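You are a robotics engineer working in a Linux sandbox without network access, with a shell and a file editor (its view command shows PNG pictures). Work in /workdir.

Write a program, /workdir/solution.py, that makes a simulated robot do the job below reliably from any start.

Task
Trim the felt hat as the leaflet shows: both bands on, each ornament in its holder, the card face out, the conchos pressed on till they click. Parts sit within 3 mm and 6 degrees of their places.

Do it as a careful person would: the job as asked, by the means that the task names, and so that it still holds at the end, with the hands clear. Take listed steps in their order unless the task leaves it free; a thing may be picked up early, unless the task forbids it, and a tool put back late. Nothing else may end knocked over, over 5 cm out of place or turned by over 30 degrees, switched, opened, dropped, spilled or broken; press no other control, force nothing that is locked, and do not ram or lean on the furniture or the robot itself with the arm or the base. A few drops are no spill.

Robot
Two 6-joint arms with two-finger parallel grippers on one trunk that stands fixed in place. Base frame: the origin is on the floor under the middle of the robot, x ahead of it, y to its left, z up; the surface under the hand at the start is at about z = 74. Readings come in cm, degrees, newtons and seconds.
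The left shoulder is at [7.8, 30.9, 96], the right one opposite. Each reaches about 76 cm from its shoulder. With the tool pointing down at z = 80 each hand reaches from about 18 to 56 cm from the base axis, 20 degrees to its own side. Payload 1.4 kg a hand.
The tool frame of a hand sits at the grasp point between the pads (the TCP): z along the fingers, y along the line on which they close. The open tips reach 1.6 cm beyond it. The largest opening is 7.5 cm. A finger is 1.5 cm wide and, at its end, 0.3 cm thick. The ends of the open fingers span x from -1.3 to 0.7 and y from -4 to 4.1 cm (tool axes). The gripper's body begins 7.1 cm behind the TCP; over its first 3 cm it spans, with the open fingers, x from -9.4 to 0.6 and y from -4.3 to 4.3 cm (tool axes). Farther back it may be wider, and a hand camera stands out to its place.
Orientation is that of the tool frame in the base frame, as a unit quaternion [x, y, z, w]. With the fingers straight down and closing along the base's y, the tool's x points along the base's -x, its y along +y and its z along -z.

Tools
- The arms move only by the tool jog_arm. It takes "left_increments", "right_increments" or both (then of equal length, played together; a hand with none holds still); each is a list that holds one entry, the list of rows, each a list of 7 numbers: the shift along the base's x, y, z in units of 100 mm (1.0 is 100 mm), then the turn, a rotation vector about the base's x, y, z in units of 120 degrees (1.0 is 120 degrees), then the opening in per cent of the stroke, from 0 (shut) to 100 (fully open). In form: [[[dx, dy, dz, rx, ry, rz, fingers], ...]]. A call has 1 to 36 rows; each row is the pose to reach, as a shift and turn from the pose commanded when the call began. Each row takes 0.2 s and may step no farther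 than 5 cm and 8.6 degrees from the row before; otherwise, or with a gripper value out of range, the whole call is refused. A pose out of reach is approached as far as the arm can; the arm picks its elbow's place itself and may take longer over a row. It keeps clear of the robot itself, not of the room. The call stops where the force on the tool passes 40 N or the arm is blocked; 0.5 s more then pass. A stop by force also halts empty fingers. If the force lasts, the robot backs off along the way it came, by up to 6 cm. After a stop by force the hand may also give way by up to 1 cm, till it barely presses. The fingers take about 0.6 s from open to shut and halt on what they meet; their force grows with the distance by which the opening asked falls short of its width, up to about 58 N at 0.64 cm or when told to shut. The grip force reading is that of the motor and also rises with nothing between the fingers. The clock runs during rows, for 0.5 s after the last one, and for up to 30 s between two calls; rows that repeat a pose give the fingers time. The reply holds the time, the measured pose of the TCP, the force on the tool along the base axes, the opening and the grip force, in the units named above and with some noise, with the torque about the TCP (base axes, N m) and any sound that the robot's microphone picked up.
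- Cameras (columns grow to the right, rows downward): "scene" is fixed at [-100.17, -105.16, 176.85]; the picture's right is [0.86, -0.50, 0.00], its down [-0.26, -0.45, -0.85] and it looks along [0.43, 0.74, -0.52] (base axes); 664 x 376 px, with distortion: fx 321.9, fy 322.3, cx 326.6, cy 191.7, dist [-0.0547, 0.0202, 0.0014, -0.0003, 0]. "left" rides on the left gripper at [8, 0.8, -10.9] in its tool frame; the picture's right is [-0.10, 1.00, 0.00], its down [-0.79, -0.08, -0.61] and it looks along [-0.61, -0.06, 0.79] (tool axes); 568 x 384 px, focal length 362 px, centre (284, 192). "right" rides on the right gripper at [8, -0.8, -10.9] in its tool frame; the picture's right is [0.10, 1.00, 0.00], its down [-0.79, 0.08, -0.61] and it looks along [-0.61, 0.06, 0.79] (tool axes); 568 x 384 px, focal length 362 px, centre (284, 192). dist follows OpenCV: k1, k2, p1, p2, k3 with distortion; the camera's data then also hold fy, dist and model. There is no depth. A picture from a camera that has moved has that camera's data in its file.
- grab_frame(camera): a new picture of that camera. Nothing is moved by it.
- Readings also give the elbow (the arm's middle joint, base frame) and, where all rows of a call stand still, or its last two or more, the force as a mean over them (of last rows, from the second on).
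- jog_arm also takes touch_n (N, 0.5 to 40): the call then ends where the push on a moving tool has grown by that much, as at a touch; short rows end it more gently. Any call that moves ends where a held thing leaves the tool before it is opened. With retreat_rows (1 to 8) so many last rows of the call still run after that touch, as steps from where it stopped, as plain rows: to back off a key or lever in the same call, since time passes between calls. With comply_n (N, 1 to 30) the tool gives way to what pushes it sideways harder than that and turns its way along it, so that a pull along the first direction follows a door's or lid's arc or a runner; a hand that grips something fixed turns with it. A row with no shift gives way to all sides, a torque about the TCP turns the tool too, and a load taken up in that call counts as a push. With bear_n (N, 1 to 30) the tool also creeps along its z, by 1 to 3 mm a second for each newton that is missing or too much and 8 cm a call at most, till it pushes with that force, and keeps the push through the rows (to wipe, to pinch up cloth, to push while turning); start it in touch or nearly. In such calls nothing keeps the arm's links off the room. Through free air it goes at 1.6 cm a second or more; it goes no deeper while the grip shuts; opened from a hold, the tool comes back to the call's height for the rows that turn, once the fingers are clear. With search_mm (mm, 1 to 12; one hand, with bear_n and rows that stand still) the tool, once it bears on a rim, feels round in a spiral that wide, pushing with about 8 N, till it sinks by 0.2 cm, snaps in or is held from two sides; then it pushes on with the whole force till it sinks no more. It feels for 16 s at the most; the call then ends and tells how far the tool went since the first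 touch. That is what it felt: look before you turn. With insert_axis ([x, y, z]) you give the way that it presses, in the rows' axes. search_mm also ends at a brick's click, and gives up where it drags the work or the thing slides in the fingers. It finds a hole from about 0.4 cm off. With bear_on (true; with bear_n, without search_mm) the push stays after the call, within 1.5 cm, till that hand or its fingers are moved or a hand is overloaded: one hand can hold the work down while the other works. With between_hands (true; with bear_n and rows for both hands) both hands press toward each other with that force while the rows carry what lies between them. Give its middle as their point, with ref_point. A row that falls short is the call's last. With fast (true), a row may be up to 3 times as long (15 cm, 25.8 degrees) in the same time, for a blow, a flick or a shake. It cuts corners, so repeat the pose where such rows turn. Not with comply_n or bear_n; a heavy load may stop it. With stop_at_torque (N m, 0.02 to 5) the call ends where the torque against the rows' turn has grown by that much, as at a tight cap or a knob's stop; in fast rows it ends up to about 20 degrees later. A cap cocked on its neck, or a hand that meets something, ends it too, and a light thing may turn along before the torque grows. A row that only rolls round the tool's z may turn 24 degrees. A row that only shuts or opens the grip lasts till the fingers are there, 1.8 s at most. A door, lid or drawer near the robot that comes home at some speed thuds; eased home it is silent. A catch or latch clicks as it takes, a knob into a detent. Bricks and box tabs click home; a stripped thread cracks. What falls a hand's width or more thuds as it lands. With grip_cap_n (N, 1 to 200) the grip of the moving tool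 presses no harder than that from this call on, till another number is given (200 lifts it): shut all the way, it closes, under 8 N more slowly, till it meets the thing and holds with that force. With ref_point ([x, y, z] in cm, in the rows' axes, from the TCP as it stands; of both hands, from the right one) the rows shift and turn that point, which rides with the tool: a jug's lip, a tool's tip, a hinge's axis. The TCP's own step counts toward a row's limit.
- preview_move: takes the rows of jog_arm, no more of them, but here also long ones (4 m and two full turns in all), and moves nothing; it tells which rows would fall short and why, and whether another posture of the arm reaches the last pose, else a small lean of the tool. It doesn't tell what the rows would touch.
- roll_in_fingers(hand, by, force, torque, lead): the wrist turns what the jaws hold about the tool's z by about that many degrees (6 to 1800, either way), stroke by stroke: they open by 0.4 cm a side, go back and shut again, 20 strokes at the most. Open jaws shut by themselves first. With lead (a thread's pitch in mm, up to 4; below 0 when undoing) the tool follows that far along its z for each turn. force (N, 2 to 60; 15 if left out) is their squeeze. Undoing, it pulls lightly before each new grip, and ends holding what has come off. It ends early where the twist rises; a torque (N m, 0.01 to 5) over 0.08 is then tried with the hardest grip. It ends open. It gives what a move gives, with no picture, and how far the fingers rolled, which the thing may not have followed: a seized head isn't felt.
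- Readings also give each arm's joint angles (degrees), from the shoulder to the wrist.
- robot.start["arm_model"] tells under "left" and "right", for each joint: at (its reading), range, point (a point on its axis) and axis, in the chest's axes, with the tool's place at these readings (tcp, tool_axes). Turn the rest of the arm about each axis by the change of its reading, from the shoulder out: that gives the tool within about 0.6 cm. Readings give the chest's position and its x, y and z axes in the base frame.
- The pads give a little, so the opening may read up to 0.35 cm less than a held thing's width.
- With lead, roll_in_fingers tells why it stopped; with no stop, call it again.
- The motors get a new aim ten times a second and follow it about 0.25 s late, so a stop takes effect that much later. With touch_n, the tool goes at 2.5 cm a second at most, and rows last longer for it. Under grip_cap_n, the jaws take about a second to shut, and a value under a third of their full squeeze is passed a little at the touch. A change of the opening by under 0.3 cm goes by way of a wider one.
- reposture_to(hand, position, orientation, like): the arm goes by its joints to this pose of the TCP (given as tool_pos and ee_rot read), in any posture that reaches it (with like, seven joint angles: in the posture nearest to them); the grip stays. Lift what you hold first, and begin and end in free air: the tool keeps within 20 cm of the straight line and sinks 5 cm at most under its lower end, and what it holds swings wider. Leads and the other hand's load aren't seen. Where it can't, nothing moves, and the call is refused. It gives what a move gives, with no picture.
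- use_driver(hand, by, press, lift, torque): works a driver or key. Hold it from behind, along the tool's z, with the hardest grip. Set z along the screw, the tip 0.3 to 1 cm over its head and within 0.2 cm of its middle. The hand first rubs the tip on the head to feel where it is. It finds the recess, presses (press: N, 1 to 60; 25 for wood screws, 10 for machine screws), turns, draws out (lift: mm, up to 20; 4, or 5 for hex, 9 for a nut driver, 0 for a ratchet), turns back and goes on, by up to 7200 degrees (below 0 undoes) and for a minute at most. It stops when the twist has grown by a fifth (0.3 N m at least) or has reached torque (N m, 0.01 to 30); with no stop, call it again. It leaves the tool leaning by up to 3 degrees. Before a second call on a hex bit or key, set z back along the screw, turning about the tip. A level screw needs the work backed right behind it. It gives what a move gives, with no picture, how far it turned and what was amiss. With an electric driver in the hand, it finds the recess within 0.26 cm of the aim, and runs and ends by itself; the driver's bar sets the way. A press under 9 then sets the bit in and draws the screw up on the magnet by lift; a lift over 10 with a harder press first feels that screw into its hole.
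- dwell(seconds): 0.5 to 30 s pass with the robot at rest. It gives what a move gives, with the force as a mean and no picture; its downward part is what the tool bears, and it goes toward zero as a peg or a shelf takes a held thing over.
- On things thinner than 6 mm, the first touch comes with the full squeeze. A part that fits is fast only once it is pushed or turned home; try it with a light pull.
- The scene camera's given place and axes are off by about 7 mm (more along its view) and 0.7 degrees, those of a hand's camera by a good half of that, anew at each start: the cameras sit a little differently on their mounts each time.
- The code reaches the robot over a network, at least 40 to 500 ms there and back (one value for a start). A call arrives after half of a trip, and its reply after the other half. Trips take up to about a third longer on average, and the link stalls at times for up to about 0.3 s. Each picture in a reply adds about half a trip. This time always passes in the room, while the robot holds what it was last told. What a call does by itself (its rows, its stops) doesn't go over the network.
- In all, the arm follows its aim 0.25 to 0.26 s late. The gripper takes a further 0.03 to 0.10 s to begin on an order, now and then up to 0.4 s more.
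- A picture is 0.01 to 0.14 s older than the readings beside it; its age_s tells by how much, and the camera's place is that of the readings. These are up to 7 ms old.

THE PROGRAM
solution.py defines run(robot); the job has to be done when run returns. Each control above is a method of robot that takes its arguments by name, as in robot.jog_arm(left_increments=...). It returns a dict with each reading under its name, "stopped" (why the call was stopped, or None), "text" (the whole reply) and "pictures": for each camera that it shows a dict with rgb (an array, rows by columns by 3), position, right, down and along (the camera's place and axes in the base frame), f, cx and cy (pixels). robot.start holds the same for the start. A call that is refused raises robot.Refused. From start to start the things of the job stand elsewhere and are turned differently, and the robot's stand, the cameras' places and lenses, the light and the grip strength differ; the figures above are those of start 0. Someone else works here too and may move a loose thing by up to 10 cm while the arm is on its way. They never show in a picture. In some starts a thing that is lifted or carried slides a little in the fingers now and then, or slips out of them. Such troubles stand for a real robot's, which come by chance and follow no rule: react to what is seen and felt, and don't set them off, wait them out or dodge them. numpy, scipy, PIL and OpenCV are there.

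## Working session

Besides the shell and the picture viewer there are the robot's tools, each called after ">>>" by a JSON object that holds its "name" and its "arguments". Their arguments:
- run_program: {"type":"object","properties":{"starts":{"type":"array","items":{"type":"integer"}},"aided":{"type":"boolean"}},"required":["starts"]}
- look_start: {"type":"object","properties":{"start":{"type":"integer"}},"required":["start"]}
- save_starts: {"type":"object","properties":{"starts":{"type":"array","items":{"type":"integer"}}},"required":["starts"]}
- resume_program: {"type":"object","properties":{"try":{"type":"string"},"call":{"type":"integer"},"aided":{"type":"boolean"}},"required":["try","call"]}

Start 0 reads:
time: 0.0
left_tool_pos: [28.1, 43.59, 99.68]
left_ee_rot: [-0.005, 1.0, 0.003, -0.003]
left_wrist_force: [0.1, 0.2, 0.5]
left_wrist_torque: [-0.01, 0.01, 0.01]
left_grip_width: 7.51
left_gripper_force: 0.0
left_joint angles: [-26.9, 5.8, 0.0, 94.7, 79.7, 90.5, -26.4]
left_elbow: [9.85, 32.03, 122.21]
right_tool_pos: [32.5, -22.22, 99.74]
right_ee_rot: [-0.004, 1.0, 0.005, -0.003]
right_wrist_force: [0.5, 0.1, -1.6]
right_wrist_torque: [-0.01, 0.01, -0.01]
right_grip_width: 7.5
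right_gripper_force: 0.0
right_joint angles: [13.9, 10.4, 0.0, 89.2, 80.5, 89.4, 13.5]
right_elbow: [12.71, -28.44, 122.08]
chest position: [-0.0, -0.01, 96.0]
chest axes: [[1.0, 0.0, 0.0], [0.0, 1.0, 0.0], [0.0, 0.0, 1.0]]
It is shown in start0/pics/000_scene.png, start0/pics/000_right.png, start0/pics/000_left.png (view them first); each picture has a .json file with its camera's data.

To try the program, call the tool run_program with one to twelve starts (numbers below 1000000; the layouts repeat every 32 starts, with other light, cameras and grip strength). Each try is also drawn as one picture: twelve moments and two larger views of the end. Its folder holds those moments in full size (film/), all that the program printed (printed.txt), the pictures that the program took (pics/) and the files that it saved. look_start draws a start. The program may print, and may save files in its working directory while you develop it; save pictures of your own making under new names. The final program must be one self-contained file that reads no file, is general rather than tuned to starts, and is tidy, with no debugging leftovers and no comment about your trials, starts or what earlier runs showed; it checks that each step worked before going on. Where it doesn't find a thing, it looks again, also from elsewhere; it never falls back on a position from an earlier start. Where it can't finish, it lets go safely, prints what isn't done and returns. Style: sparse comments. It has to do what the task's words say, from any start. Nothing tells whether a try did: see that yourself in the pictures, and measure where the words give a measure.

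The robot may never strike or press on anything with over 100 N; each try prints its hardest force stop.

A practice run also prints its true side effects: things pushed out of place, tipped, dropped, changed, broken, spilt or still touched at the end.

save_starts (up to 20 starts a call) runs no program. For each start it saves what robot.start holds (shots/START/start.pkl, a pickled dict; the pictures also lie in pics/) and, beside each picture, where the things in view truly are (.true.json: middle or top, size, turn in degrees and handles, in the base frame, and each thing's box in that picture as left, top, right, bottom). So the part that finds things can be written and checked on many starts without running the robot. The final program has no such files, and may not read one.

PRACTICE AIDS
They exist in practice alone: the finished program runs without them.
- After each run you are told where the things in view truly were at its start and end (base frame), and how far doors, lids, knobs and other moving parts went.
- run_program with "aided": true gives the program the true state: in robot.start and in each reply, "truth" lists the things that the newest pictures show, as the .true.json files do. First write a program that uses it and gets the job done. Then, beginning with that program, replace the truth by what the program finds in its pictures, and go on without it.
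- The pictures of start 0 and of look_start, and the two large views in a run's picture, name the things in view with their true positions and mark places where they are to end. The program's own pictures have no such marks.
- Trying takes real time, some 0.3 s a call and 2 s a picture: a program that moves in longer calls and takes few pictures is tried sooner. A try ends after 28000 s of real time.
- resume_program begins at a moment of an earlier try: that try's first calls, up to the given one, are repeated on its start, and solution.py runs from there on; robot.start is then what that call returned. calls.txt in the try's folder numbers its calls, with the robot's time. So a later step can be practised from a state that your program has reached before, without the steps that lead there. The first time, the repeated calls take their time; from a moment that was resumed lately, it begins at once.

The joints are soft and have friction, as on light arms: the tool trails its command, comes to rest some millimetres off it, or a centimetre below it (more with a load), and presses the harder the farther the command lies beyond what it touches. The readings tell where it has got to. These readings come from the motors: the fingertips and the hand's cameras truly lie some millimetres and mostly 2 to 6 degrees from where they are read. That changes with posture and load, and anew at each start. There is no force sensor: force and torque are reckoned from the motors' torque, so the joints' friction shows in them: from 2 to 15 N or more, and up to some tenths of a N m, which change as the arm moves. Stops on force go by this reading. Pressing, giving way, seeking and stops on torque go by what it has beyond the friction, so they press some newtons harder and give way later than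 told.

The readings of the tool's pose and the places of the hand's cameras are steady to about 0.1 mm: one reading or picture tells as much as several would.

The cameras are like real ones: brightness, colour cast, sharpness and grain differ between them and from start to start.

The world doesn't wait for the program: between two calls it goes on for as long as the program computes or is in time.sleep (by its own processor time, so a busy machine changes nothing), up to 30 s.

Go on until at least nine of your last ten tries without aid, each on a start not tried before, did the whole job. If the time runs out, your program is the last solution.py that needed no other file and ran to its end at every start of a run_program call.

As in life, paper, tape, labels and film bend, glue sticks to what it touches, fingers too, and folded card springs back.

```bash
cd /workdir; ls -laR . | head -50; for f in start0/pics/*.json; do echo $f; cat $f; echo; done; nproc; free -g; python3 -c "import cv2, scipy, numpy; print(cv2.__version__, scipy.__version__, numpy.__version__)"
```

```text
.:
total 16
drwxr-xr-x  4 agent agent 4096 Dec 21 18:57 .
drwxr-xr-x 22 root  root  4096 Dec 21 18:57 ..
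drwxr-xr-x  2 agent agent 4096 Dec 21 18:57 pics
drwxr-xr-x  3 agent agent 4096 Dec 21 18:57 start0

./pics:
total 8
drwxr-xr-x 2 agent agent 4096 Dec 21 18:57 .
drwxr-xr-x 4 agent agent 4096 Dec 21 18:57 ..

./start0:
total 12
drwxr-xr-x 3 agent agent 4096 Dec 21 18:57 .
drwxr-xr-x 4 agent agent 4096 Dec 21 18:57 ..
drwxr-xr-x 2 agent agent 4096 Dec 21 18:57 pics

./start0/pics:
total 1072
drwxr-xr-x 2 agent agent   4096 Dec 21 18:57 .
drwxr-xr-x 3 agent agent   4096 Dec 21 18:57 ..
-rw-r--r-- 1 agent agent    197 Jan  1  1970 000_left.json
-rw-r--r-- 1 agent agent 307218 Jan  1  1970 000_left.png
-rw-r--r-- 1 agent agent    197 Jan  1  1970 000_right.json
-rw-r--r-- 1 agent agent 316458 Jan  1  1970 000_right.png
-rw-r--r-- 1 agent agent    279 Jan  1  1970 000_scene.json
-rw-r--r-- 1 agent agent 445469 Jan  1  1970 000_scene.png
start0/pics/000_left.json
{"position": [20.16, 44.16, 110.62], "right": [0.0887, 0.9961, 0.0057], "down": [0.7909, -0.0739, 0.6074], "along": [0.6054, -0.0494, -0.7944], "f": 361.8, "cx": 284.0, "cy": 192.0, "age_s": 0.048}
start0/pics/000_right.json
{"position": [24.62, -23.15, 110.76], "right": [-0.1025, 0.9947, 0.0109], "down": [0.7889, 0.0747, 0.6099], "along": [0.6058, 0.0711, -0.7924], "f": 361.8, "cx": 284.0, "cy": 192.0, "age_s": 0.036}
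start0/pics/000_scene.json
{"position": [-100.17, -105.16, 176.85], "right": [0.8641, -0.5034, 0.0], "down": [-0.2625, -0.4506, -0.8533], "along": [0.4295, 0.7373, -0.5215], "f": 321.9, "cx": 326.6, "cy": 191.7, "fy": 322.3, "dist": [-0.0547, 0.0202, 0.0014, -0.0003, 0], "model": "radial", "age_s": 0.042}
2
               total        used        free      shared  buff/cache   available
Mem:               3           0           3           0           0           3
Swap:              0           0           0
4.12.0 1.16.1 2.3.5
```

View /workdir/start0/pics/000_scene.png

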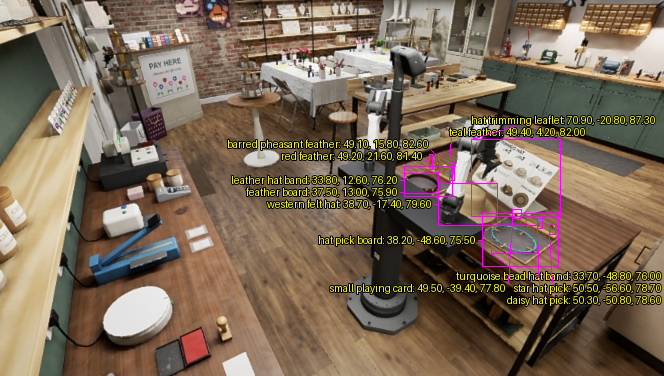

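View /workdir/start0/pics/000_right.png

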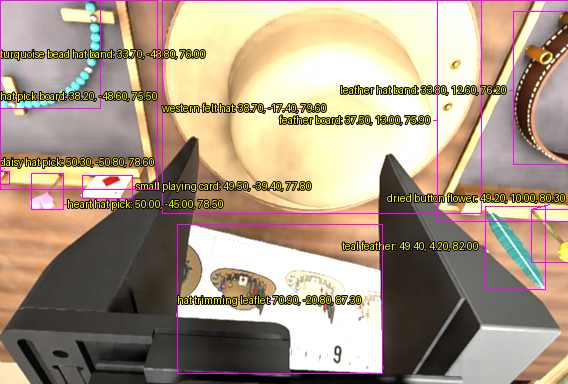

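View /workdir/start0/pics/000_left.png

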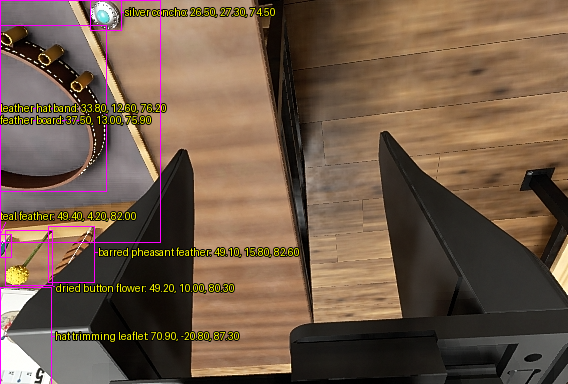

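>>> {"name": "save_starts", "arguments": {"starts": [0,1,2,3,4,5,6,7,8,9,10,11,12,13,14,15]}}

```text
shots/0: start.pkl, pics/000_scene.true.json, pics/000_right.true.json, pics/000_left.true.json
shots/1: start.pkl, pics/000_scene.true.json, pics/000_right.true.json, pics/000_left.true.json
shots/2: start.pkl, pics/000_scene.true.json, pics/000_right.true.json, pics/000_left.true.json
shots/3: start.pkl, pics/000_scene.true.json, pics/000_right.true.json, pics/000_left.true.json
shots/4: start.pkl, pics/000_scene.true.json, pics/000_right.true.json, pics/000_left.true.json
start 5: the simulator could not run this start; take another
shots/6: start.pkl, pics/000_scene.true.json, pics/000_right.true.json, pics/000_left.true.json
shots/7: start.pkl, pics/000_scene.true.json, pics/000_right.true.json, pics/000_left.true.json
shots/8: start.pkl, pics/000_scene.true.json, pics/000_right.true.json, pics/000_left.true.json
shots/9: start.pkl, pics/000_scene.true.json, pics/000_right.true.json, pics/000_left.true.json
shots/10: start.pkl, pics/000_scene.true.json, pics/000_right.true.json, pics/000_left.true.json
shots/11: start.pkl, pics/000_scene.true.json, pics/000_right.true.json, pics/000_left.true.json
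shots/12: start.pkl, pics/000_scene.true.json, pics/000_right.true.json, pics/000_left.true.json
shots/13: start.pkl, pics/000_scene.true.json, pics/000_right.true.json, pics/000_left.true.json
shots/14: start.pkl, pics/000_scene.true.json, pics/000_right.true.json, pics/000_left.true.json
shots/15: start.pkl, pics/000_scene.true.json, pics/000_right.true.json, pics/000_left.true.json
```

```bash
cd /workdir; ls -R shots/0; cat shots/0/pics/000_scene.true.json; echo; python3 -c "
import pickle
s=pickle.load(open('shots/0/start.pkl','rb'))
for k,v in s.items():
    if k=='pictures':
        for c,p in v.items(): print(c,{a:(b if a!='rgb' else b.shape) for a,b in p.items()})
    else: print(k,':',v)
"
```

```text
shots/0:
pics
start.pkl

shots/0/pics:
000_left.json
000_left.png
000_left.true.json
000_right.json
000_right.png
000_right.true.json
000_scene.json
000_scene.png
000_scene.true.json
{"time_s": 0.0, "things": [{"name": "western felt hat", "centre": [38.7, -17.4, 79.6], "size": [32.2, 29.4, 11.2], "yaw": 90.0, "tilt": 0, "foot_top_z": [74.0, 85.2], "box": [438, 183, 497, 225]}, {"name": "leather hat band", "centre": [33.8, 12.6, 76.2], "size": [22.1, 18.6, 2.8], "yaw": -90.0, "tilt": 0, "foot_top_z": [74.8, 77.6], "box": [404, 173, 438, 193]}, {"name": "turquoise bead hat band", "centre": [33.7, -48.8, 76.0], "size": [20.6, 17.9, 0.8], "yaw": -88.0, "tilt": 0, "foot_top_z": [75.6, 76.4], "box": [491, 225, 537, 253]}, {"name": "barred pheasant feather", "centre": [49.1, 15.8, 82.6], "size": [2.5, 0.4, 15.6], "yaw": -90.0, "tilt": 2, "foot_top_z": [74.8, 90.4], "box": [435, 154, 439, 172]}, {"name": "teal feather", "centre": [49.4, 4.2, 82.0], "size": [2.5, 0.4, 14.3], "yaw": -90.0, "tilt": 1, "foot_top_z": [74.8, 89.1], "box": [449, 162, 454, 180]}, {"name": "red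 feather", "centre": [49.2, 21.6, 81.4], "size": [2.5, 0.4, 13.2], "yaw": -90.0, "tilt": 2, "foot_top_z": [74.8, 88.0], "box": [429, 154, 432, 169]}, {"name": "dried button flower", "centre": [49.2, 10.0, 80.3], "size": [2.1, 2.1, 11.0], "yaw": -90.0, "tilt": 1, "foot_top_z": [74.8, 85.9]}, {"name": "star hat pick", "centre": [50.5, -56.6, 78.7], "size": [2.4, 0.6, 7.8], "yaw": -87.0, "tilt": 3, "foot_top_z": [74.7, 82.7], "box": [549, 224, 555, 234]}, {"name": "heart hat pick", "centre": [50.0, -45.0, 78.5], "size": [2.1, 0.6, 7.4], "yaw": -88.0, "tilt": 4, "foot_top_z": [74.7, 82.2]}, {"name": "daisy hat pick", "centre": [50.3, -50.8, 78.6], "size": [2.2, 0.6, 7.7], "yaw": -87.0, "tilt": 4, "foot_top_z": [74.7, 82.6], "box": [537, 218, 542, 228]}, {"name": "small playing card", "centre": [49.5, -39.4, 77.8], "size": [3.8, 0.1, 6.0], "yaw": -88.0, "tilt": 2, "foot_top_z": [74.8, 80.8], "box": [512, 209, 521, 218]}, {"name": "silver concho", "centre": [26.5, 27.3, 74.5], "size": [2.4, 2.4, 1.0], "yaw": -142.0, "tilt": 0, "foot_top_z": [74.0, 75.0]}, {"name": "hat pick board", "centre": [38.2, -48.6, 75.5], "size": [25.0, 30.0, 3.0], "yaw": -88.0, "tilt": 0, "foot_top_z": [74.0, 77.0], "box": [482, 213, 558, 266]}, {"name": "feather board", "centre": [37.5, 13.0, 75.9], "size": [25.0, 30.0, 3.8], "yaw": -90.0, "tilt": 0, "foot_top_z": [74.0, 77.8], "box": [404, 166, 452, 196]}, {"name": "hat trimming leaflet", "centre": [70.9, -20.8, 87.3], "size": [42.0, 19.3, 26.5], "yaw": -104.0, "tilt": 0, "foot_top_z": [74.0, 100.5], "box": [471, 139, 560, 216]}]}
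stopped : None
text : time: 0.0
left_tool_pos: [28.1, 43.59, 99.68]
left_ee_rot: [-0.005, 1.0, 0.003, -0.003]
left_wrist_force: [0.1, 0.2, 0.5]
left_wrist_torque: [-0.01, 0.01, 0.01]
left_grip_width: 7.51
left_gripper_force: 0.0
left_joint angles: [-26.9, 5.8, 0.0, 94.7, 79.7, 90.5, -26.4]
left_elbow: [9.85, 32.03, 122.21]
right_tool_pos: [32.5, -22.22, 99.74]
right_ee_rot: [-0.004, 1.0, 0.005, -0.003]
right_wrist_force: [0.5, 0.1, -1.6]
right_wrist_torque: [-0.01, 0.01, -0.01]
right_grip_width: 7.5
right_gripper_force: 0.0
right_joint angles: [13.9, 10.4, 0.0, 89.2, 80.5, 89.4, 13.5]
right_elbow: [12.71, -28.44, 122.08]
chest position: [-0.0, -0.01, 96.0]
chest axes: [[1.0, 0.0, 0.0], [0.0, 1.0, 0.0], [0.0, 0.0, 1.0]]
time : 0.0
left_tool_pos : [28.1, 43.59, 99.68]
left_ee_rot : [-0.005, 1.0, 0.003, -0.003]
left_wrist_force : [0.1, 0.2, 0.5]
left_wrist_torque : [-0.01, 0.01, 0.01]
left_grip_width : 7.51
left_gripper_force : 0.0
left_joint angles : [-26.9, 5.8, 0.0, 94.7, 79.7, 90.5, -26.4]
left_elbow : [9.85, 32.03, 122.21]
right_tool_pos : [32.5, -22.22, 99.74]
right_ee_rot : [-0.004, 1.0, 0.005, -0.003]
right_wrist_force : [0.5, 0.1, -1.6]
right_wrist_torque : [-0.01, 0.01, -0.01]
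right_grip_width : 7.5
right_gripper_force : 0.0
right_joint angles : [13.9, 10.4, 0.0, 89.2, 80.5, 89.4, 13.5]
right_elbow : [12.71, -28.44, 122.08]
chest position : [-0.0, -0.01, 96.0]
chest axes : [[1.0, 0.0, 0.0], [0.0, 1.0, 0.0], [0.0, 0.0, 1.0]]
scene {'position': array([-100.17, -105.16,  176.85]), 'right': array([ 0.8641, -0.5034,  0.    ]), 'down': array([-0.2625, -0.4506, -0.8533]), 'along': array([ 0.4295,  0.7373, -0.5215]), 'f': 321.9, 'cx': 326.6, 'cy': 191.7, 'fy': 322.3, 'dist': array([-0.0547,  0.0202,  0.0014, -0.0003,  0.    ]), 'model': 'radial', 'age_s': 0.042, 'rgb': (376, 664, 3)}
right {'position': array([ 24.62, -23.15, 110.76]), 'right': array([-0.1025,  0.9947,  0.0109]), 'down': array([0.7889, 0.0747, 0.6099]), 'along': array([ 0.6058,  0.0711, -0.7924]), 'f': 361.8, 'cx': 284.0, 'cy': 192.0, 'age_s': 0.036, 'rgb': (384, 568, 3)}
left {'position': array([ 20.16,  44.16, 110.62]), 'right': array([0.0887, 0.9961, 0.0057]), 'down': array([ 0.7909, -0.0739,  0.6074]), 'along': array([ 0.6054, -0.0494, -0.7944]), 'f': 361.8, 'cx': 284.0, 'cy': 192.0, 'age_s': 0.048, 'rgb': (384, 568, 3)}
arm_model : {'left': {'at': [-26.95, 5.83, 0.0, 94.68, 79.65, 90.46, -26.37], 'range': [[-148.0, 173.0], [-88.0, 118.0], [0.0, 0.0], [2.0, 175.0], [-88.0, 88.0], [2.0, 178.0], [-118.0, 118.0]], 'point': [[6.0, 30.0, -4.09], [7.78, 30.9, 0.0], [7.78, 30.9, 0.0], [10.18, 32.12, 26.26], [32.62, 43.53, 27.69], [36.13, 45.31, 20.28], [32.58, 43.55, 16.76]], 'axis': [[0.0, 0.0, -1.0], [-0.4532, 0.8914, 0.0], [0.0, 0.0, 0.0], [-0.4532, 0.8914, 0.0], [-0.4532, 0.8914, 0.0], [0.8914, 0.4532, -0.0028], [0.0061, -0.0058, 1.0]], 'slides': [False, False, False, False, False, False, False], 'tcp': [28.1, 43.58, 3.69], 'tool_axes': [[-0.9999, -0.0101, 0.0061], [-0.0101, 0.9999, 0.0059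], [-0.0061, 0.0058, -1.0]]}, 'right': {'at': [13.88, 10.42, 0.0, 89.24, 80.47, 89.38, 13.52], 'range': [[-148.0, 173.0], [-88.0, 118.0], [0.0, 0.0], [2.0, 175.0], [-88.0, 88.0], [2.0, 178.0], [-118.0, 118.0]], 'point': [[6.0, -30.0, -4.09], [7.94, -29.52, 0.0], [7.94, -29.52, 0.0], [12.58, -28.37, 25.96], [37.0, -22.34, 27.77], [40.82, -21.4, 20.36], [36.97, -22.31, 16.84]], 'axis': [[0.0, 0.0, 1.0], [-0.2398, 0.9708, 0.0], [0.0, 0.0, 0.0], [-0.2398, 0.9708, 0.0], [-0.2398, 0.9708, 0.0], [-0.9708, -0.2398, 0.0022], [-0.0048, 0.01, -0.9999]], 'slides': [False, False, False, False, False, False, False], 'tcp': [32.51, -22.21, 3.76], 'tool_axes': [[-1.0, -0.0063, 0.0047], [-0.0062, 0.9999, 0.0101], [-0.0048, 0.01, -0.9999]]}}
```

```bash
cd /workdir; python3 -c "
import json,glob
for s in [0,1,2,3,4,6,7,8,9,10,11,12,13,14,15]:
    T={}
    L=[]
    for c in ['scene','left','right']:
        for t in json.load(open(f'shots/{s}/pics/000_{c}.true.json'))['things']:
            T[(t['name'],tuple(t['centre']))]=t
    print('---',s)
    for k,t in sorted(T.items()): print('  ',t['name'],t['centre'],t['size'],t['yaw'],t['tilt'],t['foot_top_z'], {a:b for a,b in t.items() if a not in ('name','centre','size','yaw','tilt','foot_top_z','box')} or '')
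"
```

```text
--- 0
   barred pheasant feather [49.1, 15.8, 82.6] [2.5, 0.4, 15.6] -90.0 2 [74.8, 90.4] 
   daisy hat pick [50.3, -50.8, 78.6] [2.2, 0.6, 7.7] -87.0 4 [74.7, 82.6] 
   dried button flower [49.2, 10.0, 80.3] [2.1, 2.1, 11.0] -90.0 1 [74.8, 85.9] 
   feather board [37.5, 13.0, 75.9] [25.0, 30.0, 3.8] -90.0 0 [74.0, 77.8] 
   hat pick board [38.2, -48.6, 75.5] [25.0, 30.0, 3.0] -88.0 0 [74.0, 77.0] 
   hat trimming leaflet [70.9, -20.8, 87.3] [42.0, 19.3, 26.5] -104.0 0 [74.0, 100.5] 
   heart hat pick [50.0, -45.0, 78.5] [2.1, 0.6, 7.4] -88.0 4 [74.7, 82.2] 
   leather hat band [33.8, 12.6, 76.2] [22.1, 18.6, 2.8] -90.0 0 [74.8, 77.6] 
   red feather [49.2, 21.6, 81.4] [2.5, 0.4, 13.2] -90.0 2 [74.8, 88.0] 
   silver concho [26.5, 27.3, 74.5] [2.4, 2.4, 1.0] -142.0 0 [74.0, 75.0] 
   small playing card [49.5, -39.4, 77.8] [3.8, 0.1, 6.0] -88.0 2 [74.8, 80.8] 
   star hat pick [50.5, -56.6, 78.7] [2.4, 0.6, 7.8] -87.0 3 [74.7, 82.7] 
   teal feather [49.4, 4.2, 82.0] [2.5, 0.4, 14.3] -90.0 1 [74.8, 89.1] 
   turquoise bead hat band [33.7, -48.8, 76.0] [20.6, 17.9, 0.8] -88.0 0 [75.6, 76.4] 
   western felt hat [38.7, -17.4, 79.6] [32.2, 29.4, 11.2] 90.0 0 [74.0, 85.2] 
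--- 1
   barred pheasant feather [54.7, 26.1, 82.6] [2.5, 0.4, 15.6] -95.0 2 [74.8, 90.4] 
   daisy hat pick [52.5, -43.1, 78.6] [2.2, 0.6, 7.7] -85.0 4 [74.7, 82.6] 
   dried button flower [54.2, 20.4, 80.3] [2.1, 2.1, 11.0] -95.0 1 [74.8, 85.9] 
   feather board [42.8, 24.5, 75.9] [25.0, 30.0, 3.8] -95.0 0 [74.0, 77.8] 
   hat pick board [40.3, -41.5, 75.5] [25.0, 30.0, 3.0] -85.0 0 [74.0, 77.0] 
   heart hat pick [52.0, -37.3, 78.5] [2.1, 0.6, 7.4] -85.0 4 [74.7, 82.2] 
   leather hat band [39.1, 24.5, 76.2] [22.1, 18.6, 2.8] -95.0 0 [74.8, 77.6] 
   silver concho [58.6, 21.1, 74.9] [2.4, 2.4, 1.0] 80.0 23 [74.0, 75.9] 
   small playing card [51.2, -31.7, 77.8] [3.8, 0.1, 6.0] -85.0 2 [74.8, 80.8] 
   teal feather [53.8, 14.6, 82.0] [2.5, 0.4, 14.3] -95.0 1 [74.8, 89.1] 
   turquoise bead hat band [35.9, -41.9, 76.0] [20.6, 17.9, 0.8] -85.0 0 [75.6, 76.4] 
   western felt hat [48.3, -8.0, 79.6] [32.2, 29.4, 11.2] -88.0 0 [74.0, 85.2] 
--- 2
   barred pheasant feather [49.3, 24.2, 82.6] [2.5, 0.4, 15.6] -92.0 2 [74.8, 90.4] 
   daisy hat pick [48.1, -44.4, 78.6] [2.2, 0.6, 7.7] -93.0 4 [74.7, 82.6] 
   dried button flower [49.1, 18.4, 80.3] [2.1, 2.1, 11.0] -92.0 1 [74.8, 85.9] 
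   feather board [37.5, 21.8, 75.9] [25.0, 30.0, 3.8] -92.0 0 [74.0, 77.8] 
   hat pick board [36.3, -41.0, 75.5] [25.0, 30.0, 3.0] -94.0 0 [74.0, 77.0] 
   heart hat pick [48.5, -38.7, 78.5] [2.1, 0.6, 7.4] -94.0 4 [74.7, 82.2] 
   leather hat band [33.8, 21.5, 76.2] [22.1, 18.6, 2.8] -92.0 0 [74.8, 77.6] 
   red feather [49.5, 30.0, 81.4] [2.5, 0.4, 13.2] -92.0 2 [74.8, 88.0] 
   silver concho [41.4, 43.2, 74.5] [2.4, 2.4, 1.0] 119.0 0 [74.0, 75.0] 
   silver concho [46.2, 26.2, 75.3] [2.4, 2.4, 1.0] -156.0 0 [74.8, 75.8] 
   silver concho [50.6, 43.9, 74.5] [2.4, 2.4, 1.0] -151.0 0 [74.0, 75.0] 
   small playing card [48.5, -33.0, 77.8] [3.8, 0.1, 6.0] -94.0 2 [74.8, 80.8] 
   star hat pick [47.7, -50.2, 78.7] [2.4, 0.6, 7.8] -93.0 4 [74.7, 82.7] 
   teal feather [49.2, 12.6, 82.0] [2.5, 0.4, 14.3] -92.0 1 [74.8, 89.1] 
   turquoise bead hat band [31.8, -40.7, 76.0] [20.6, 17.9, 0.8] -94.0 0 [75.6, 76.4] 
   western felt hat [42.5, -9.0, 79.6] [32.2, 29.4, 11.2] -90.0 0 [74.0, 85.2] 
--- 3
   barred pheasant feather [42.8, 19.3, 82.6] [2.5, 0.4, 15.6] -95.0 2 [74.8, 90.4] 
   daisy hat pick [44.2, -47.4, 78.6] [2.2, 0.6, 7.7] -81.0 4 [74.7, 82.6] 
   dried button flower [42.4, 13.5, 80.3] [2.1, 2.1, 11.0] -95.0 1 [74.8, 85.9] 
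   feather board [31.0, 17.5, 75.9] [25.0, 30.0, 3.8] -95.0 0 [74.0, 77.8] 
   hat pick board [32.0, -46.6, 75.5] [25.0, 30.0, 3.0] -81.0 0 [74.0, 77.0] 
   hat trimming leaflet [64.5, -13.6, 87.3] [42.0, 19.3, 26.5] -87.0 0 [74.0, 100.5] 
   heart hat pick [43.3, -41.7, 78.5] [2.1, 0.6, 7.4] -81.0 4 [74.7, 82.2] 
   leather hat band [27.2, 17.4, 76.2] [22.1, 18.6, 2.8] -95.0 0 [74.8, 77.6] 
   red feather [43.3, 25.1, 81.4] [2.5, 0.4, 13.2] -95.0 2 [74.8, 88.0] 
   silver concho [49.7, 8.8, 74.5] [2.4, 2.4, 1.0] 60.0 0 [74.0, 75.0] 
   silver concho [53.3, 19.1, 74.5] [2.4, 2.4, 1.0] 161.0 0 [74.0, 75.0] 
   small playing card [42.1, -36.2, 77.8] [3.8, 0.1, 6.0] -81.0 2 [74.8, 80.8] 
   teal feather [42.1, 7.7, 82.0] [2.5, 0.4, 14.3] -95.0 1 [74.8, 89.1] 
   turquoise bead hat band [27.5, -47.3, 76.0] [20.6, 17.9, 0.8] -81.0 0 [75.6, 76.4] 
   western felt hat [36.2, -14.2, 79.6] [32.2, 29.4, 11.2] -90.0 0 [74.0, 85.2] 
--- 4
   barred pheasant feather [44.1, 30.8, 82.6] [2.5, 0.4, 15.6] -90.0 2 [74.8, 90.4] 
   daisy hat pick [44.7, -39.2, 78.6] [2.2, 0.6, 7.7] -91.0 4 [74.7, 82.6] 
   dried button flower [44.2, 25.0, 80.3] [2.1, 2.1, 11.0] -90.0 1 [74.8, 85.9] 
   feather board [32.5, 28.0, 75.9] [25.0, 30.0, 3.8] -90.0 0 [74.0, 77.8] 
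   hat pick board [32.8, -36.3, 75.5] [25.0, 30.0, 3.0] -91.0 0 [74.0, 77.0] 
   heart hat pick [44.9, -33.5, 78.5] [2.1, 0.6, 7.4] -91.0 4 [74.7, 82.2] 
   leather hat band [28.8, 27.6, 76.2] [22.1, 18.6, 2.8] -90.0 0 [74.8, 77.6] 
   red feather [44.2, 36.6, 81.4] [2.5, 0.4, 13.2] -90.0 2 [74.8, 88.0] 
   silver concho [38.8, 49.4, 74.5] [2.4, 2.4, 1.0] 62.0 0 [74.0, 75.0] 
   small playing card [44.7, -27.8, 77.8] [3.8, 0.1, 6.0] -91.0 2 [74.8, 80.8] 
   star hat pick [44.6, -45.0, 78.7] [2.4, 0.6, 7.8] -91.0 4 [74.7, 82.7] 
   teal feather [44.4, 19.2, 82.0] [2.5, 0.4, 14.3] -90.0 1 [74.8, 89.1] 
   turquoise bead hat band [28.3, -36.2, 76.0] [20.6, 17.9, 0.8] -91.0 0 [75.6, 76.4] 
   western felt hat [38.7, -4.6, 79.6] [32.2, 29.4, 11.2] -87.0 0 [74.0, 85.2] 
--- 6
   barred pheasant feather [43.5, 19.9, 82.6] [2.5, 0.4, 15.6] -91.0 2 [74.8, 90.4] 
   daisy hat pick [42.9, -47.6, 78.6] [2.2, 0.6, 7.7] -92.0 4 [74.7, 82.6] 
   dried button flower [43.5, 14.2, 80.3] [2.1, 2.1, 11.0] -91.0 1 [74.8, 85.9] 
   feather board [31.8, 17.3, 75.9] [25.0, 30.0, 3.8] -91.0 0 [74.0, 77.8] 
   hat pick board [31.0, -44.6, 75.5] [25.0, 30.0, 3.0] -92.0 0 [74.0, 77.0] 
   hat trimming leaflet [65.6, -12.4, 87.3] [42.0, 19.3, 26.5] -92.0 0 [74.0, 100.5] 
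   heart hat pick [43.1, -41.9, 78.5] [2.1, 0.6, 7.4] -92.0 4 [74.7, 82.2] 
   leather hat band [26.0, 30.2, 76.2] [22.1, 18.6, 2.8] 94.0 4 [74.0, 78.3] 
   red feather [43.7, 25.7, 81.4] [2.5, 0.4, 13.2] -91.0 2 [74.8, 88.0] 
   silver concho [40.2, 6.7, 75.3] [2.4, 2.4, 1.0] -31.0 0 [74.8, 75.8] 
   silver concho [61.4, 24.3, 74.5] [2.4, 2.4, 1.0] -119.0 0 [74.0, 75.0] 
   small playing card [43.0, -36.2, 77.8] [3.8, 0.1, 6.0] -92.0 2 [74.8, 80.8] 
   star hat pick [42.8, -53.4, 78.7] [2.4, 0.6, 7.8] -92.0 4 [74.7, 82.7] 
   teal feather [43.6, 8.3, 82.0] [2.5, 0.4, 14.3] -91.0 1 [74.8, 89.1] 
   turquoise bead hat band [26.6, -44.4, 76.0] [20.6, 17.9, 0.8] -92.0 0 [75.6, 76.4] 
   western felt hat [37.5, -14.0, 79.6] [32.2, 29.4, 11.2] -90.0 0 [74.0, 85.2] 
--- 7
   barred pheasant feather [44.1, 25.8, 82.6] [2.5, 0.4, 15.6] -90.0 2 [74.8, 90.4] 
   daisy hat pick [44.8, -43.8, 78.6] [2.2, 0.6, 7.7] -94.0 3 [74.7, 82.6] 
   dried button flower [44.2, 20.0, 80.3] [2.1, 2.1, 11.0] -90.0 1 [74.8, 85.9] 
   feather board [32.5, 23.0, 75.9] [25.0, 30.0, 3.8] -90.0 0 [74.0, 77.8] 
   hat pick board [33.2, -40.3, 75.5] [25.0, 30.0, 3.0] -94.0 0 [74.0, 77.0] 
   heart hat pick [45.3, -38.1, 78.5] [2.1, 0.6, 7.4] -94.0 4 [74.7, 82.2] 
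   leather hat band [28.8, 22.6, 76.2] [22.1, 18.6, 2.8] -90.0 0 [74.8, 77.6] 
   red feather [44.2, 31.6, 81.4] [2.5, 0.4, 13.2] -90.0 1 [74.8, 88.0] 
   silver concho [25.9, 39.5, 74.5] [2.4, 2.4, 1.0] 126.0 0 [74.0, 75.0] 
   silver concho [35.9, 44.2, 74.5] [2.4, 2.4, 1.0] 46.0 0 [74.0, 75.0] 
   small playing card [45.4, -32.4, 77.8] [3.8, 0.1, 6.0] -94.0 2 [74.8, 80.8] 
   star hat pick [44.4, -49.6, 78.7] [2.4, 0.6, 7.8] -94.0 3 [74.7, 82.7] 
   teal feather [44.4, 14.2, 82.0] [2.5, 0.4, 14.3] -90.0 1 [74.8, 89.1] 
   turquoise bead hat band [28.7, -40.0, 76.0] [20.6, 17.9, 0.8] -94.0 0 [75.6, 76.4] 
   western felt hat [38.0, -7.4, 79.6] [32.2, 29.4, 11.2] -90.0 0 [74.0, 85.2] 
--- 8
   barred pheasant feather [48.2, 31.4, 82.6] [2.5, 0.4, 15.6] -90.0 2 [74.8, 90.4] 
   daisy hat pick [48.0, -37.3, 78.6] [2.2, 0.6, 7.7] -86.0 3 [74.7, 82.6] 
   dried button flower [48.2, 25.7, 80.3] [2.1, 2.1, 11.0] -90.0 2 [74.8, 85.9] 
   feather board [36.6, 28.7, 75.9] [25.0, 30.0, 3.8] -90.0 0 [74.0, 77.8] 
   hat pick board [35.9, -35.4, 75.5] [25.0, 30.0, 3.0] -86.0 0 [74.0, 77.0] 
   heart hat pick [47.6, -31.5, 78.5] [2.1, 0.6, 7.4] -86.0 4 [74.7, 82.2] 
   leather hat band [32.8, 28.4, 76.2] [22.1, 18.6, 2.8] -90.0 0 [74.8, 77.6] 
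   red feather [48.3, 37.3, 81.4] [2.5, 0.4, 13.2] -90.0 2 [74.8, 88.0] 
   silver concho [43.1, 47.4, 74.5] [2.4, 2.4, 1.0] -180.0 0 [74.0, 75.0] 
   silver concho [55.2, 28.0, 74.5] [2.4, 2.4, 1.0] -39.0 0 [74.0, 75.0] 
   star hat pick [48.5, -43.0, 78.7] [2.4, 0.6, 7.8] -86.0 4 [74.7, 82.7] 
   teal feather [48.4, 19.9, 82.0] [2.5, 0.4, 14.3] -90.0 1 [74.8, 89.1] 
   turquoise bead hat band [31.5, -35.8, 76.0] [20.6, 17.9, 0.8] -86.0 0 [75.6, 76.4] 
   western felt hat [42.5, -4.0, 79.6] [32.2, 29.4, 11.2] -90.0 0 [74.0, 85.2] 
--- 9
   barred pheasant feather [44.2, 24.0, 82.6] [2.5, 0.4, 15.6] -91.0 2 [74.8, 90.4] 
   daisy hat pick [44.3, -43.3, 78.6] [2.2, 0.6, 7.7] -89.0 3 [74.7, 82.6] 
   dried button flower [44.2, 18.2, 80.3] [2.1, 2.1, 11.0] -91.0 1 [74.8, 85.9] 
   feather board [32.5, 21.3, 75.9] [25.0, 30.0, 3.8] -91.0 0 [74.0, 77.8] 
   hat pick board [32.4, -40.7, 75.5] [25.0, 30.0, 3.0] -90.0 0 [74.0, 77.0] 
   heart hat pick [44.3, -37.5, 78.5] [2.1, 0.6, 7.4] -89.0 4 [74.7, 82.2] 
   leather hat band [27.0, 24.2, 76.2] [22.1, 18.6, 2.8] -83.0 0 [74.8, 77.6] 
   red feather [44.3, 29.8, 81.4] [2.5, 0.4, 13.2] -91.0 2 [74.8, 88.0] 
   silver concho [44.7, 41.7, 74.5] [2.4, 2.4, 1.0] -13.0 0 [74.0, 75.0] 
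   small playing card [44.0, -31.9, 77.8] [3.8, 0.1, 6.0] -90.0 2 [74.8, 80.8] 
   star hat pick [44.4, -49.1, 78.7] [2.4, 0.6, 7.8] -89.0 4 [74.7, 82.7] 
   teal feather [44.3, 12.4, 82.0] [2.5, 0.4, 14.3] -91.0 1 [74.8, 89.1] 
   turquoise bead hat band [27.9, -40.7, 76.0] [20.6, 17.9, 0.8] -90.0 0 [75.6, 76.4] 
   western felt hat [39.3, -9.6, 79.6] [32.2, 29.4, 11.2] -88.0 0 [74.0, 85.2] 
--- 10
   barred pheasant feather [42.1, 24.4, 82.6] [2.5, 0.4, 15.6] -92.0 2 [74.8, 90.4] 
   daisy hat pick [45.2, -42.2, 78.6] [2.2, 0.6, 7.7] -81.0 4 [74.7, 82.6] 
   dried button flower [42.0, 18.6, 80.3] [2.1, 2.1, 11.0] -92.0 1 [74.8, 85.9] 
   feather board [30.4, 22.0, 75.9] [25.0, 30.0, 3.8] -92.0 0 [74.0, 77.8] 
   hat pick board [32.9, -41.4, 75.5] [25.0, 30.0, 3.0] -81.0 0 [74.0, 77.0] 
   heart hat pick [44.2, -36.5, 78.5] [2.1, 0.6, 7.4] -81.0 4 [74.7, 82.2] 
   leather hat band [26.7, 21.7, 76.2] [22.1, 18.6, 2.8] -92.0 0 [74.8, 77.6] 
   red feather [42.3, 30.2, 81.4] [2.5, 0.4, 13.2] -92.0 2 [74.8, 88.0] 
   silver concho [30.4, 42.7, 74.5] [2.4, 2.4, 1.0] 129.0 0 [74.0, 75.0] 
   silver concho [50.9, 22.1, 74.5] [2.4, 2.4, 1.0] 83.0 0 [74.0, 75.0] 
   small playing card [43.1, -31.0, 77.8] [3.8, 0.1, 6.0] -81.0 2 [74.8, 80.8] 
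   star hat pick [46.1, -47.9, 78.7] [2.4, 0.6, 7.8] -81.0 4 [74.7, 82.7] 
   teal feather [42.0, 12.8, 82.0] [2.5, 0.4, 14.3] -92.0 1 [74.8, 89.1] 
   turquoise bead hat band [28.5, -42.1, 76.0] [20.6, 17.9, 0.8] -81.0 0 [75.6, 76.4] 
   western felt hat [37.5, -9.0, 79.6] [32.2, 29.4, 11.2] -90.0 0 [74.0, 85.2] 
--- 11
   barred pheasant feather [44.1, 30.8, 82.6] [2.5, 0.4, 15.6] -90.0 2 [74.8, 90.4] 
   daisy hat pick [41.3, -38.0, 78.6] [2.2, 0.6, 7.7] -90.0 3 [74.7, 82.6] 
   dried button flower [44.2, 25.0, 80.3] [2.1, 2.1, 11.0] -90.0 1 [74.8, 85.9] 
   feather board [32.5, 28.0, 75.9] [25.0, 30.0, 3.8] -90.0 0 [74.0, 77.8] 
   hat pick board [29.5, -35.2, 75.5] [25.0, 30.0, 3.0] -91.0 0 [74.0, 77.0] 
   heart hat pick [41.4, -32.2, 78.5] [2.1, 0.6, 7.4] -90.0 4 [74.7, 82.2] 
   leather hat band [28.8, 27.6, 76.2] [22.1, 18.6, 2.8] -90.0 0 [74.8, 77.6] 
   red feather [44.2, 36.6, 81.4] [2.5, 0.4, 13.2] -90.0 1 [74.8, 88.0] 
   silver concho [29.3, 32.7, 75.3] [2.4, 2.4, 1.0] -90.0 0 [74.8, 75.8] 
   silver concho [42.7, 44.4, 74.5] [2.4, 2.4, 1.0] -31.0 0 [74.0, 75.0] 
   silver concho [49.2, 40.5, 74.5] [2.4, 2.4, 1.0] -160.0 0 [74.0, 75.0] 
   small playing card [41.2, -26.6, 77.8] [3.8, 0.1, 6.0] -91.0 2 [74.8, 80.8] 
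   star hat pick [41.3, -43.8, 78.7] [2.4, 0.6, 7.8] -90.0 4 [74.7, 82.7] 
   teal feather [44.4, 19.2, 82.0] [2.5, 0.4, 14.3] -90.0 1 [74.8, 89.1] 
   turquoise bead hat band [25.0, -35.1, 76.0] [20.6, 17.9, 0.8] -91.0 0 [75.6, 76.4] 
   western felt hat [34.9, -4.8, 79.6] [32.2, 29.4, 11.2] 5.0 0 [74.0, 85.2] 
--- 12
   barred pheasant feather [52.7, 26.4, 82.6] [2.5, 0.4, 15.6] -98.0 2 [74.8, 90.4] 
   daisy hat pick [54.1, -42.6, 78.6] [2.2, 0.6, 7.7] -91.0 3 [74.7, 82.5] 
   feather board [40.8, 25.3, 75.9] [25.0, 30.0, 3.8] -98.0 0 [74.0, 77.8] 
   hat pick board [42.2, -39.7, 75.5] [25.0, 30.0, 3.0] -91.0 0 [74.0, 77.0] 
   heart hat pick [54.2, -36.8, 78.5] [2.1, 0.6, 7.4] -91.0 4 [74.7, 82.2] 
   leather hat band [37.1, 25.5, 76.2] [22.1, 18.6, 2.8] -98.0 0 [74.8, 77.6] 
   red feather [53.6, 32.2, 81.4] [2.5, 0.4, 13.2] -98.0 2 [74.8, 88.0] 
   silver concho [52.4, 37.1, 75.0] [2.4, 2.4, 1.0] 145.0 27 [73.8, 76.1] 
   small playing card [54.1, -31.1, 77.8] [3.8, 0.1, 6.0] -91.0 2 [74.8, 80.8] 
   star hat pick [54.0, -48.4, 78.7] [2.4, 0.6, 7.8] -91.0 3 [74.7, 82.7] 
   teal feather [51.4, 14.9, 82.0] [2.5, 0.4, 14.3] -98.0 1 [74.8, 89.1] 
   turquoise bead hat band [37.7, -39.6, 76.0] [20.6, 17.9, 0.8] -91.0 0 [75.6, 76.4] 
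   western felt hat [48.0, -8.6, 79.6] [32.2, 29.4, 11.2] -87.0 0 [74.0, 85.2] 
--- 13
   barred pheasant feather [51.8, 33.4, 82.6] [2.5, 0.4, 15.6] -90.0 2 [74.8, 90.4] 
   daisy hat pick [53.7, -37.2, 78.6] [2.2, 0.6, 7.7] -88.0 3 [74.7, 82.6] 
   dried button flower [51.9, 27.7, 80.3] [2.1, 2.1, 11.0] -90.0 1 [74.8, 85.9] 
   feather board [40.2, 30.7, 75.9] [25.0, 30.0, 3.8] -90.0 0 [74.0, 77.8] 
   hat pick board [41.7, -34.9, 75.5] [25.0, 30.0, 3.0] -88.0 0 [74.0, 77.0] 
   heart hat pick [53.6, -31.4, 78.5] [2.1, 0.6, 7.4] -88.0 4 [74.7, 82.2] 
   leather hat band [36.5, 30.3, 76.2] [22.1, 18.6, 2.8] -90.0 0 [74.8, 77.6] 
   red feather [51.9, 39.2, 81.4] [2.5, 0.4, 13.2] -90.0 1 [74.8, 88.0] 
   silver concho [29.1, -13.8, 74.5] [2.4, 2.4, 1.0] 18.0 0 [74.0, 75.0] 
   silver concho [37.0, 25.4, 75.3] [2.4, 2.4, 1.0] -90.0 0 [74.8, 75.8] 
   silver concho [59.1, 34.1, 74.5] [2.4, 2.4, 1.0] 139.0 0 [74.0, 75.0] 
   star hat pick [54.0, -43.0, 78.7] [2.4, 0.6, 7.8] -88.0 4 [74.7, 82.7] 
   teal feather [52.1, 21.8, 82.0] [2.5, 0.4, 14.3] -90.0 1 [74.8, 89.1] 
   turquoise bead hat band [37.2, -35.0, 76.0] [20.6, 17.9, 0.8] -88.0 0 [75.6, 76.4] 
   western felt hat [47.5, -4.0, 79.6] [32.2, 29.4, 11.2] -90.0 0 [74.0, 85.2] 
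--- 14
   barred pheasant feather [43.3, 27.2, 82.6] [2.5, 0.4, 15.6] -86.0 2 [74.8, 90.4] 
   dried button flower [43.8, 21.5, 80.3] [2.1, 2.1, 11.0] -86.0 1 [74.8, 85.9] 
   feather board [31.9, 23.6, 75.9] [25.0, 30.0, 3.8] -86.0 0 [74.0, 77.8] 
   hat pick board [33.0, -40.9, 75.5] [25.0, 30.0, 3.0] -86.0 0 [74.0, 77.0] 
   hat trimming leaflet [67.1, -9.1, 87.3] [42.0, 19.3, 26.5] -94.0 0 [74.0, 100.5] 
   heart hat pick [44.8, -37.1, 78.5] [2.1, 0.6, 7.4] -86.0 4 [74.7, 82.2] 
   leather hat band [28.3, 22.9, 76.2] [22.1, 18.6, 2.8] -86.0 0 [74.8, 77.6] 
   red feather [42.9, 33.0, 81.4] [2.5, 0.4, 13.2] -86.0 2 [74.8, 88.0] 
   silver concho [41.4, 12.3, 75.3] [2.4, 2.4, 1.0] 98.0 0 [74.8, 75.8] 
   silver concho [47.7, 27.0, 74.9] [2.4, 2.4, 1.0] 66.0 24 [73.8, 76.0] 
   small playing card [44.2, -31.4, 77.8] [3.8, 0.1, 6.0] -86.0 2 [74.8, 80.8] 
   teal feather [44.5, 15.7, 82.0] [2.5, 0.4, 14.3] -86.0 1 [74.8, 89.1] 
   turquoise bead hat band [28.6, -41.2, 76.0] [20.6, 17.9, 0.8] -86.0 0 [75.6, 76.4] 
   western felt hat [35.6, -9.5, 79.6] [32.2, 29.4, 11.2] -91.0 0 [74.0, 85.2] 
--- 15
   barred pheasant feather [49.1, 20.8, 82.6] [2.5, 0.4, 15.6] -90.0 2 [74.8, 90.4] 
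   daisy hat pick [49.8, -48.0, 78.6] [2.2, 0.6, 7.7] -92.0 4 [74.7, 82.6] 
   dried button flower [49.2, 15.0, 80.3] [2.1, 2.1, 11.0] -90.0 1 [74.8, 85.9] 
   feather board [37.5, 18.0, 75.9] [25.0, 30.0, 3.8] -90.0 0 [74.0, 77.8] 
   hat pick board [38.0, -44.8, 75.5] [25.0, 30.0, 3.0] -92.0 0 [74.0, 77.0] 
   heart hat pick [50.0, -42.2, 78.5] [2.1, 0.6, 7.4] -92.0 4 [74.7, 82.2] 
   leather hat band [35.1, 15.6, 76.2] [22.1, 18.6, 2.8] -93.0 0 [74.8, 77.6] 
   red feather [49.2, 26.6, 81.4] [2.5, 0.4, 13.2] -90.0 2 [74.8, 88.0] 
   silver concho [32.5, 35.2, 74.5] [2.4, 2.4, 1.0] 83.0 0 [74.0, 75.0] 
   silver concho [53.2, 11.0, 75.0] [2.4, 2.4, 1.0] -80.0 28 [73.9, 76.1] 
   small playing card [49.9, -36.5, 77.8] [3.8, 0.1, 6.0] -92.0 2 [74.8, 80.8] 
   star hat pick [49.5, -53.7, 78.7] [2.4, 0.6, 7.8] -92.0 3 [74.7, 82.7] 
   teal feather [49.4, 9.2, 82.0] [2.5, 0.4, 14.3] -90.0 1 [74.8, 89.1] 
   turquoise bead hat band [33.5, -44.7, 76.0] [20.6, 17.9, 0.8] -92.0 0 [75.6, 76.4] 
   western felt hat [42.7, -14.1, 79.6] [32.2, 29.4, 11.2] -90.0 0 [74.0, 85.2] 
```

```bash
cd /workdir; mkdir -p tmp; python3 -c "
import cv2,numpy as np
for g,ss in enumerate([[0,1,2,3],[4,6,7,8],[9,10,11,12],[13,14,15]]):
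    rows=[]
    for s in ss:
        ims=[cv2.imread(f'shots/{s}/pics/000_{c}.png') for c in ['scene','left','right']]
        ims=[cv2.copyMakeBorder(i,0,384-i.shape[0],0,0,cv2.BORDER_CONSTANT) for i in ims]
        rows.append(np.hstack(ims))
    print([r.shape for r in rows])
    w=max(r.shape[1] for r in rows)
    rows=[cv2.copyMakeBorder(r,0,0,0,w-r.shape[1],cv2.BORDER_CONSTANT) for r in rows]
    cv2.imwrite(f'tmp/g{g}.png',np.vstack(rows))
"
```

```text
[(384, 1800, 3), (384, 1800, 3), (384, 1800, 3), (384, 1800, 3)]
[(384, 1800, 3), (384, 1800, 3), (384, 1800, 3), (384, 1800, 3)]
[(384, 1800, 3), (384, 1800, 3), (384, 1800, 3), (384, 1800, 3)]
[(384, 1800, 3), (384, 1800, 3), (384, 1800, 3)]
```

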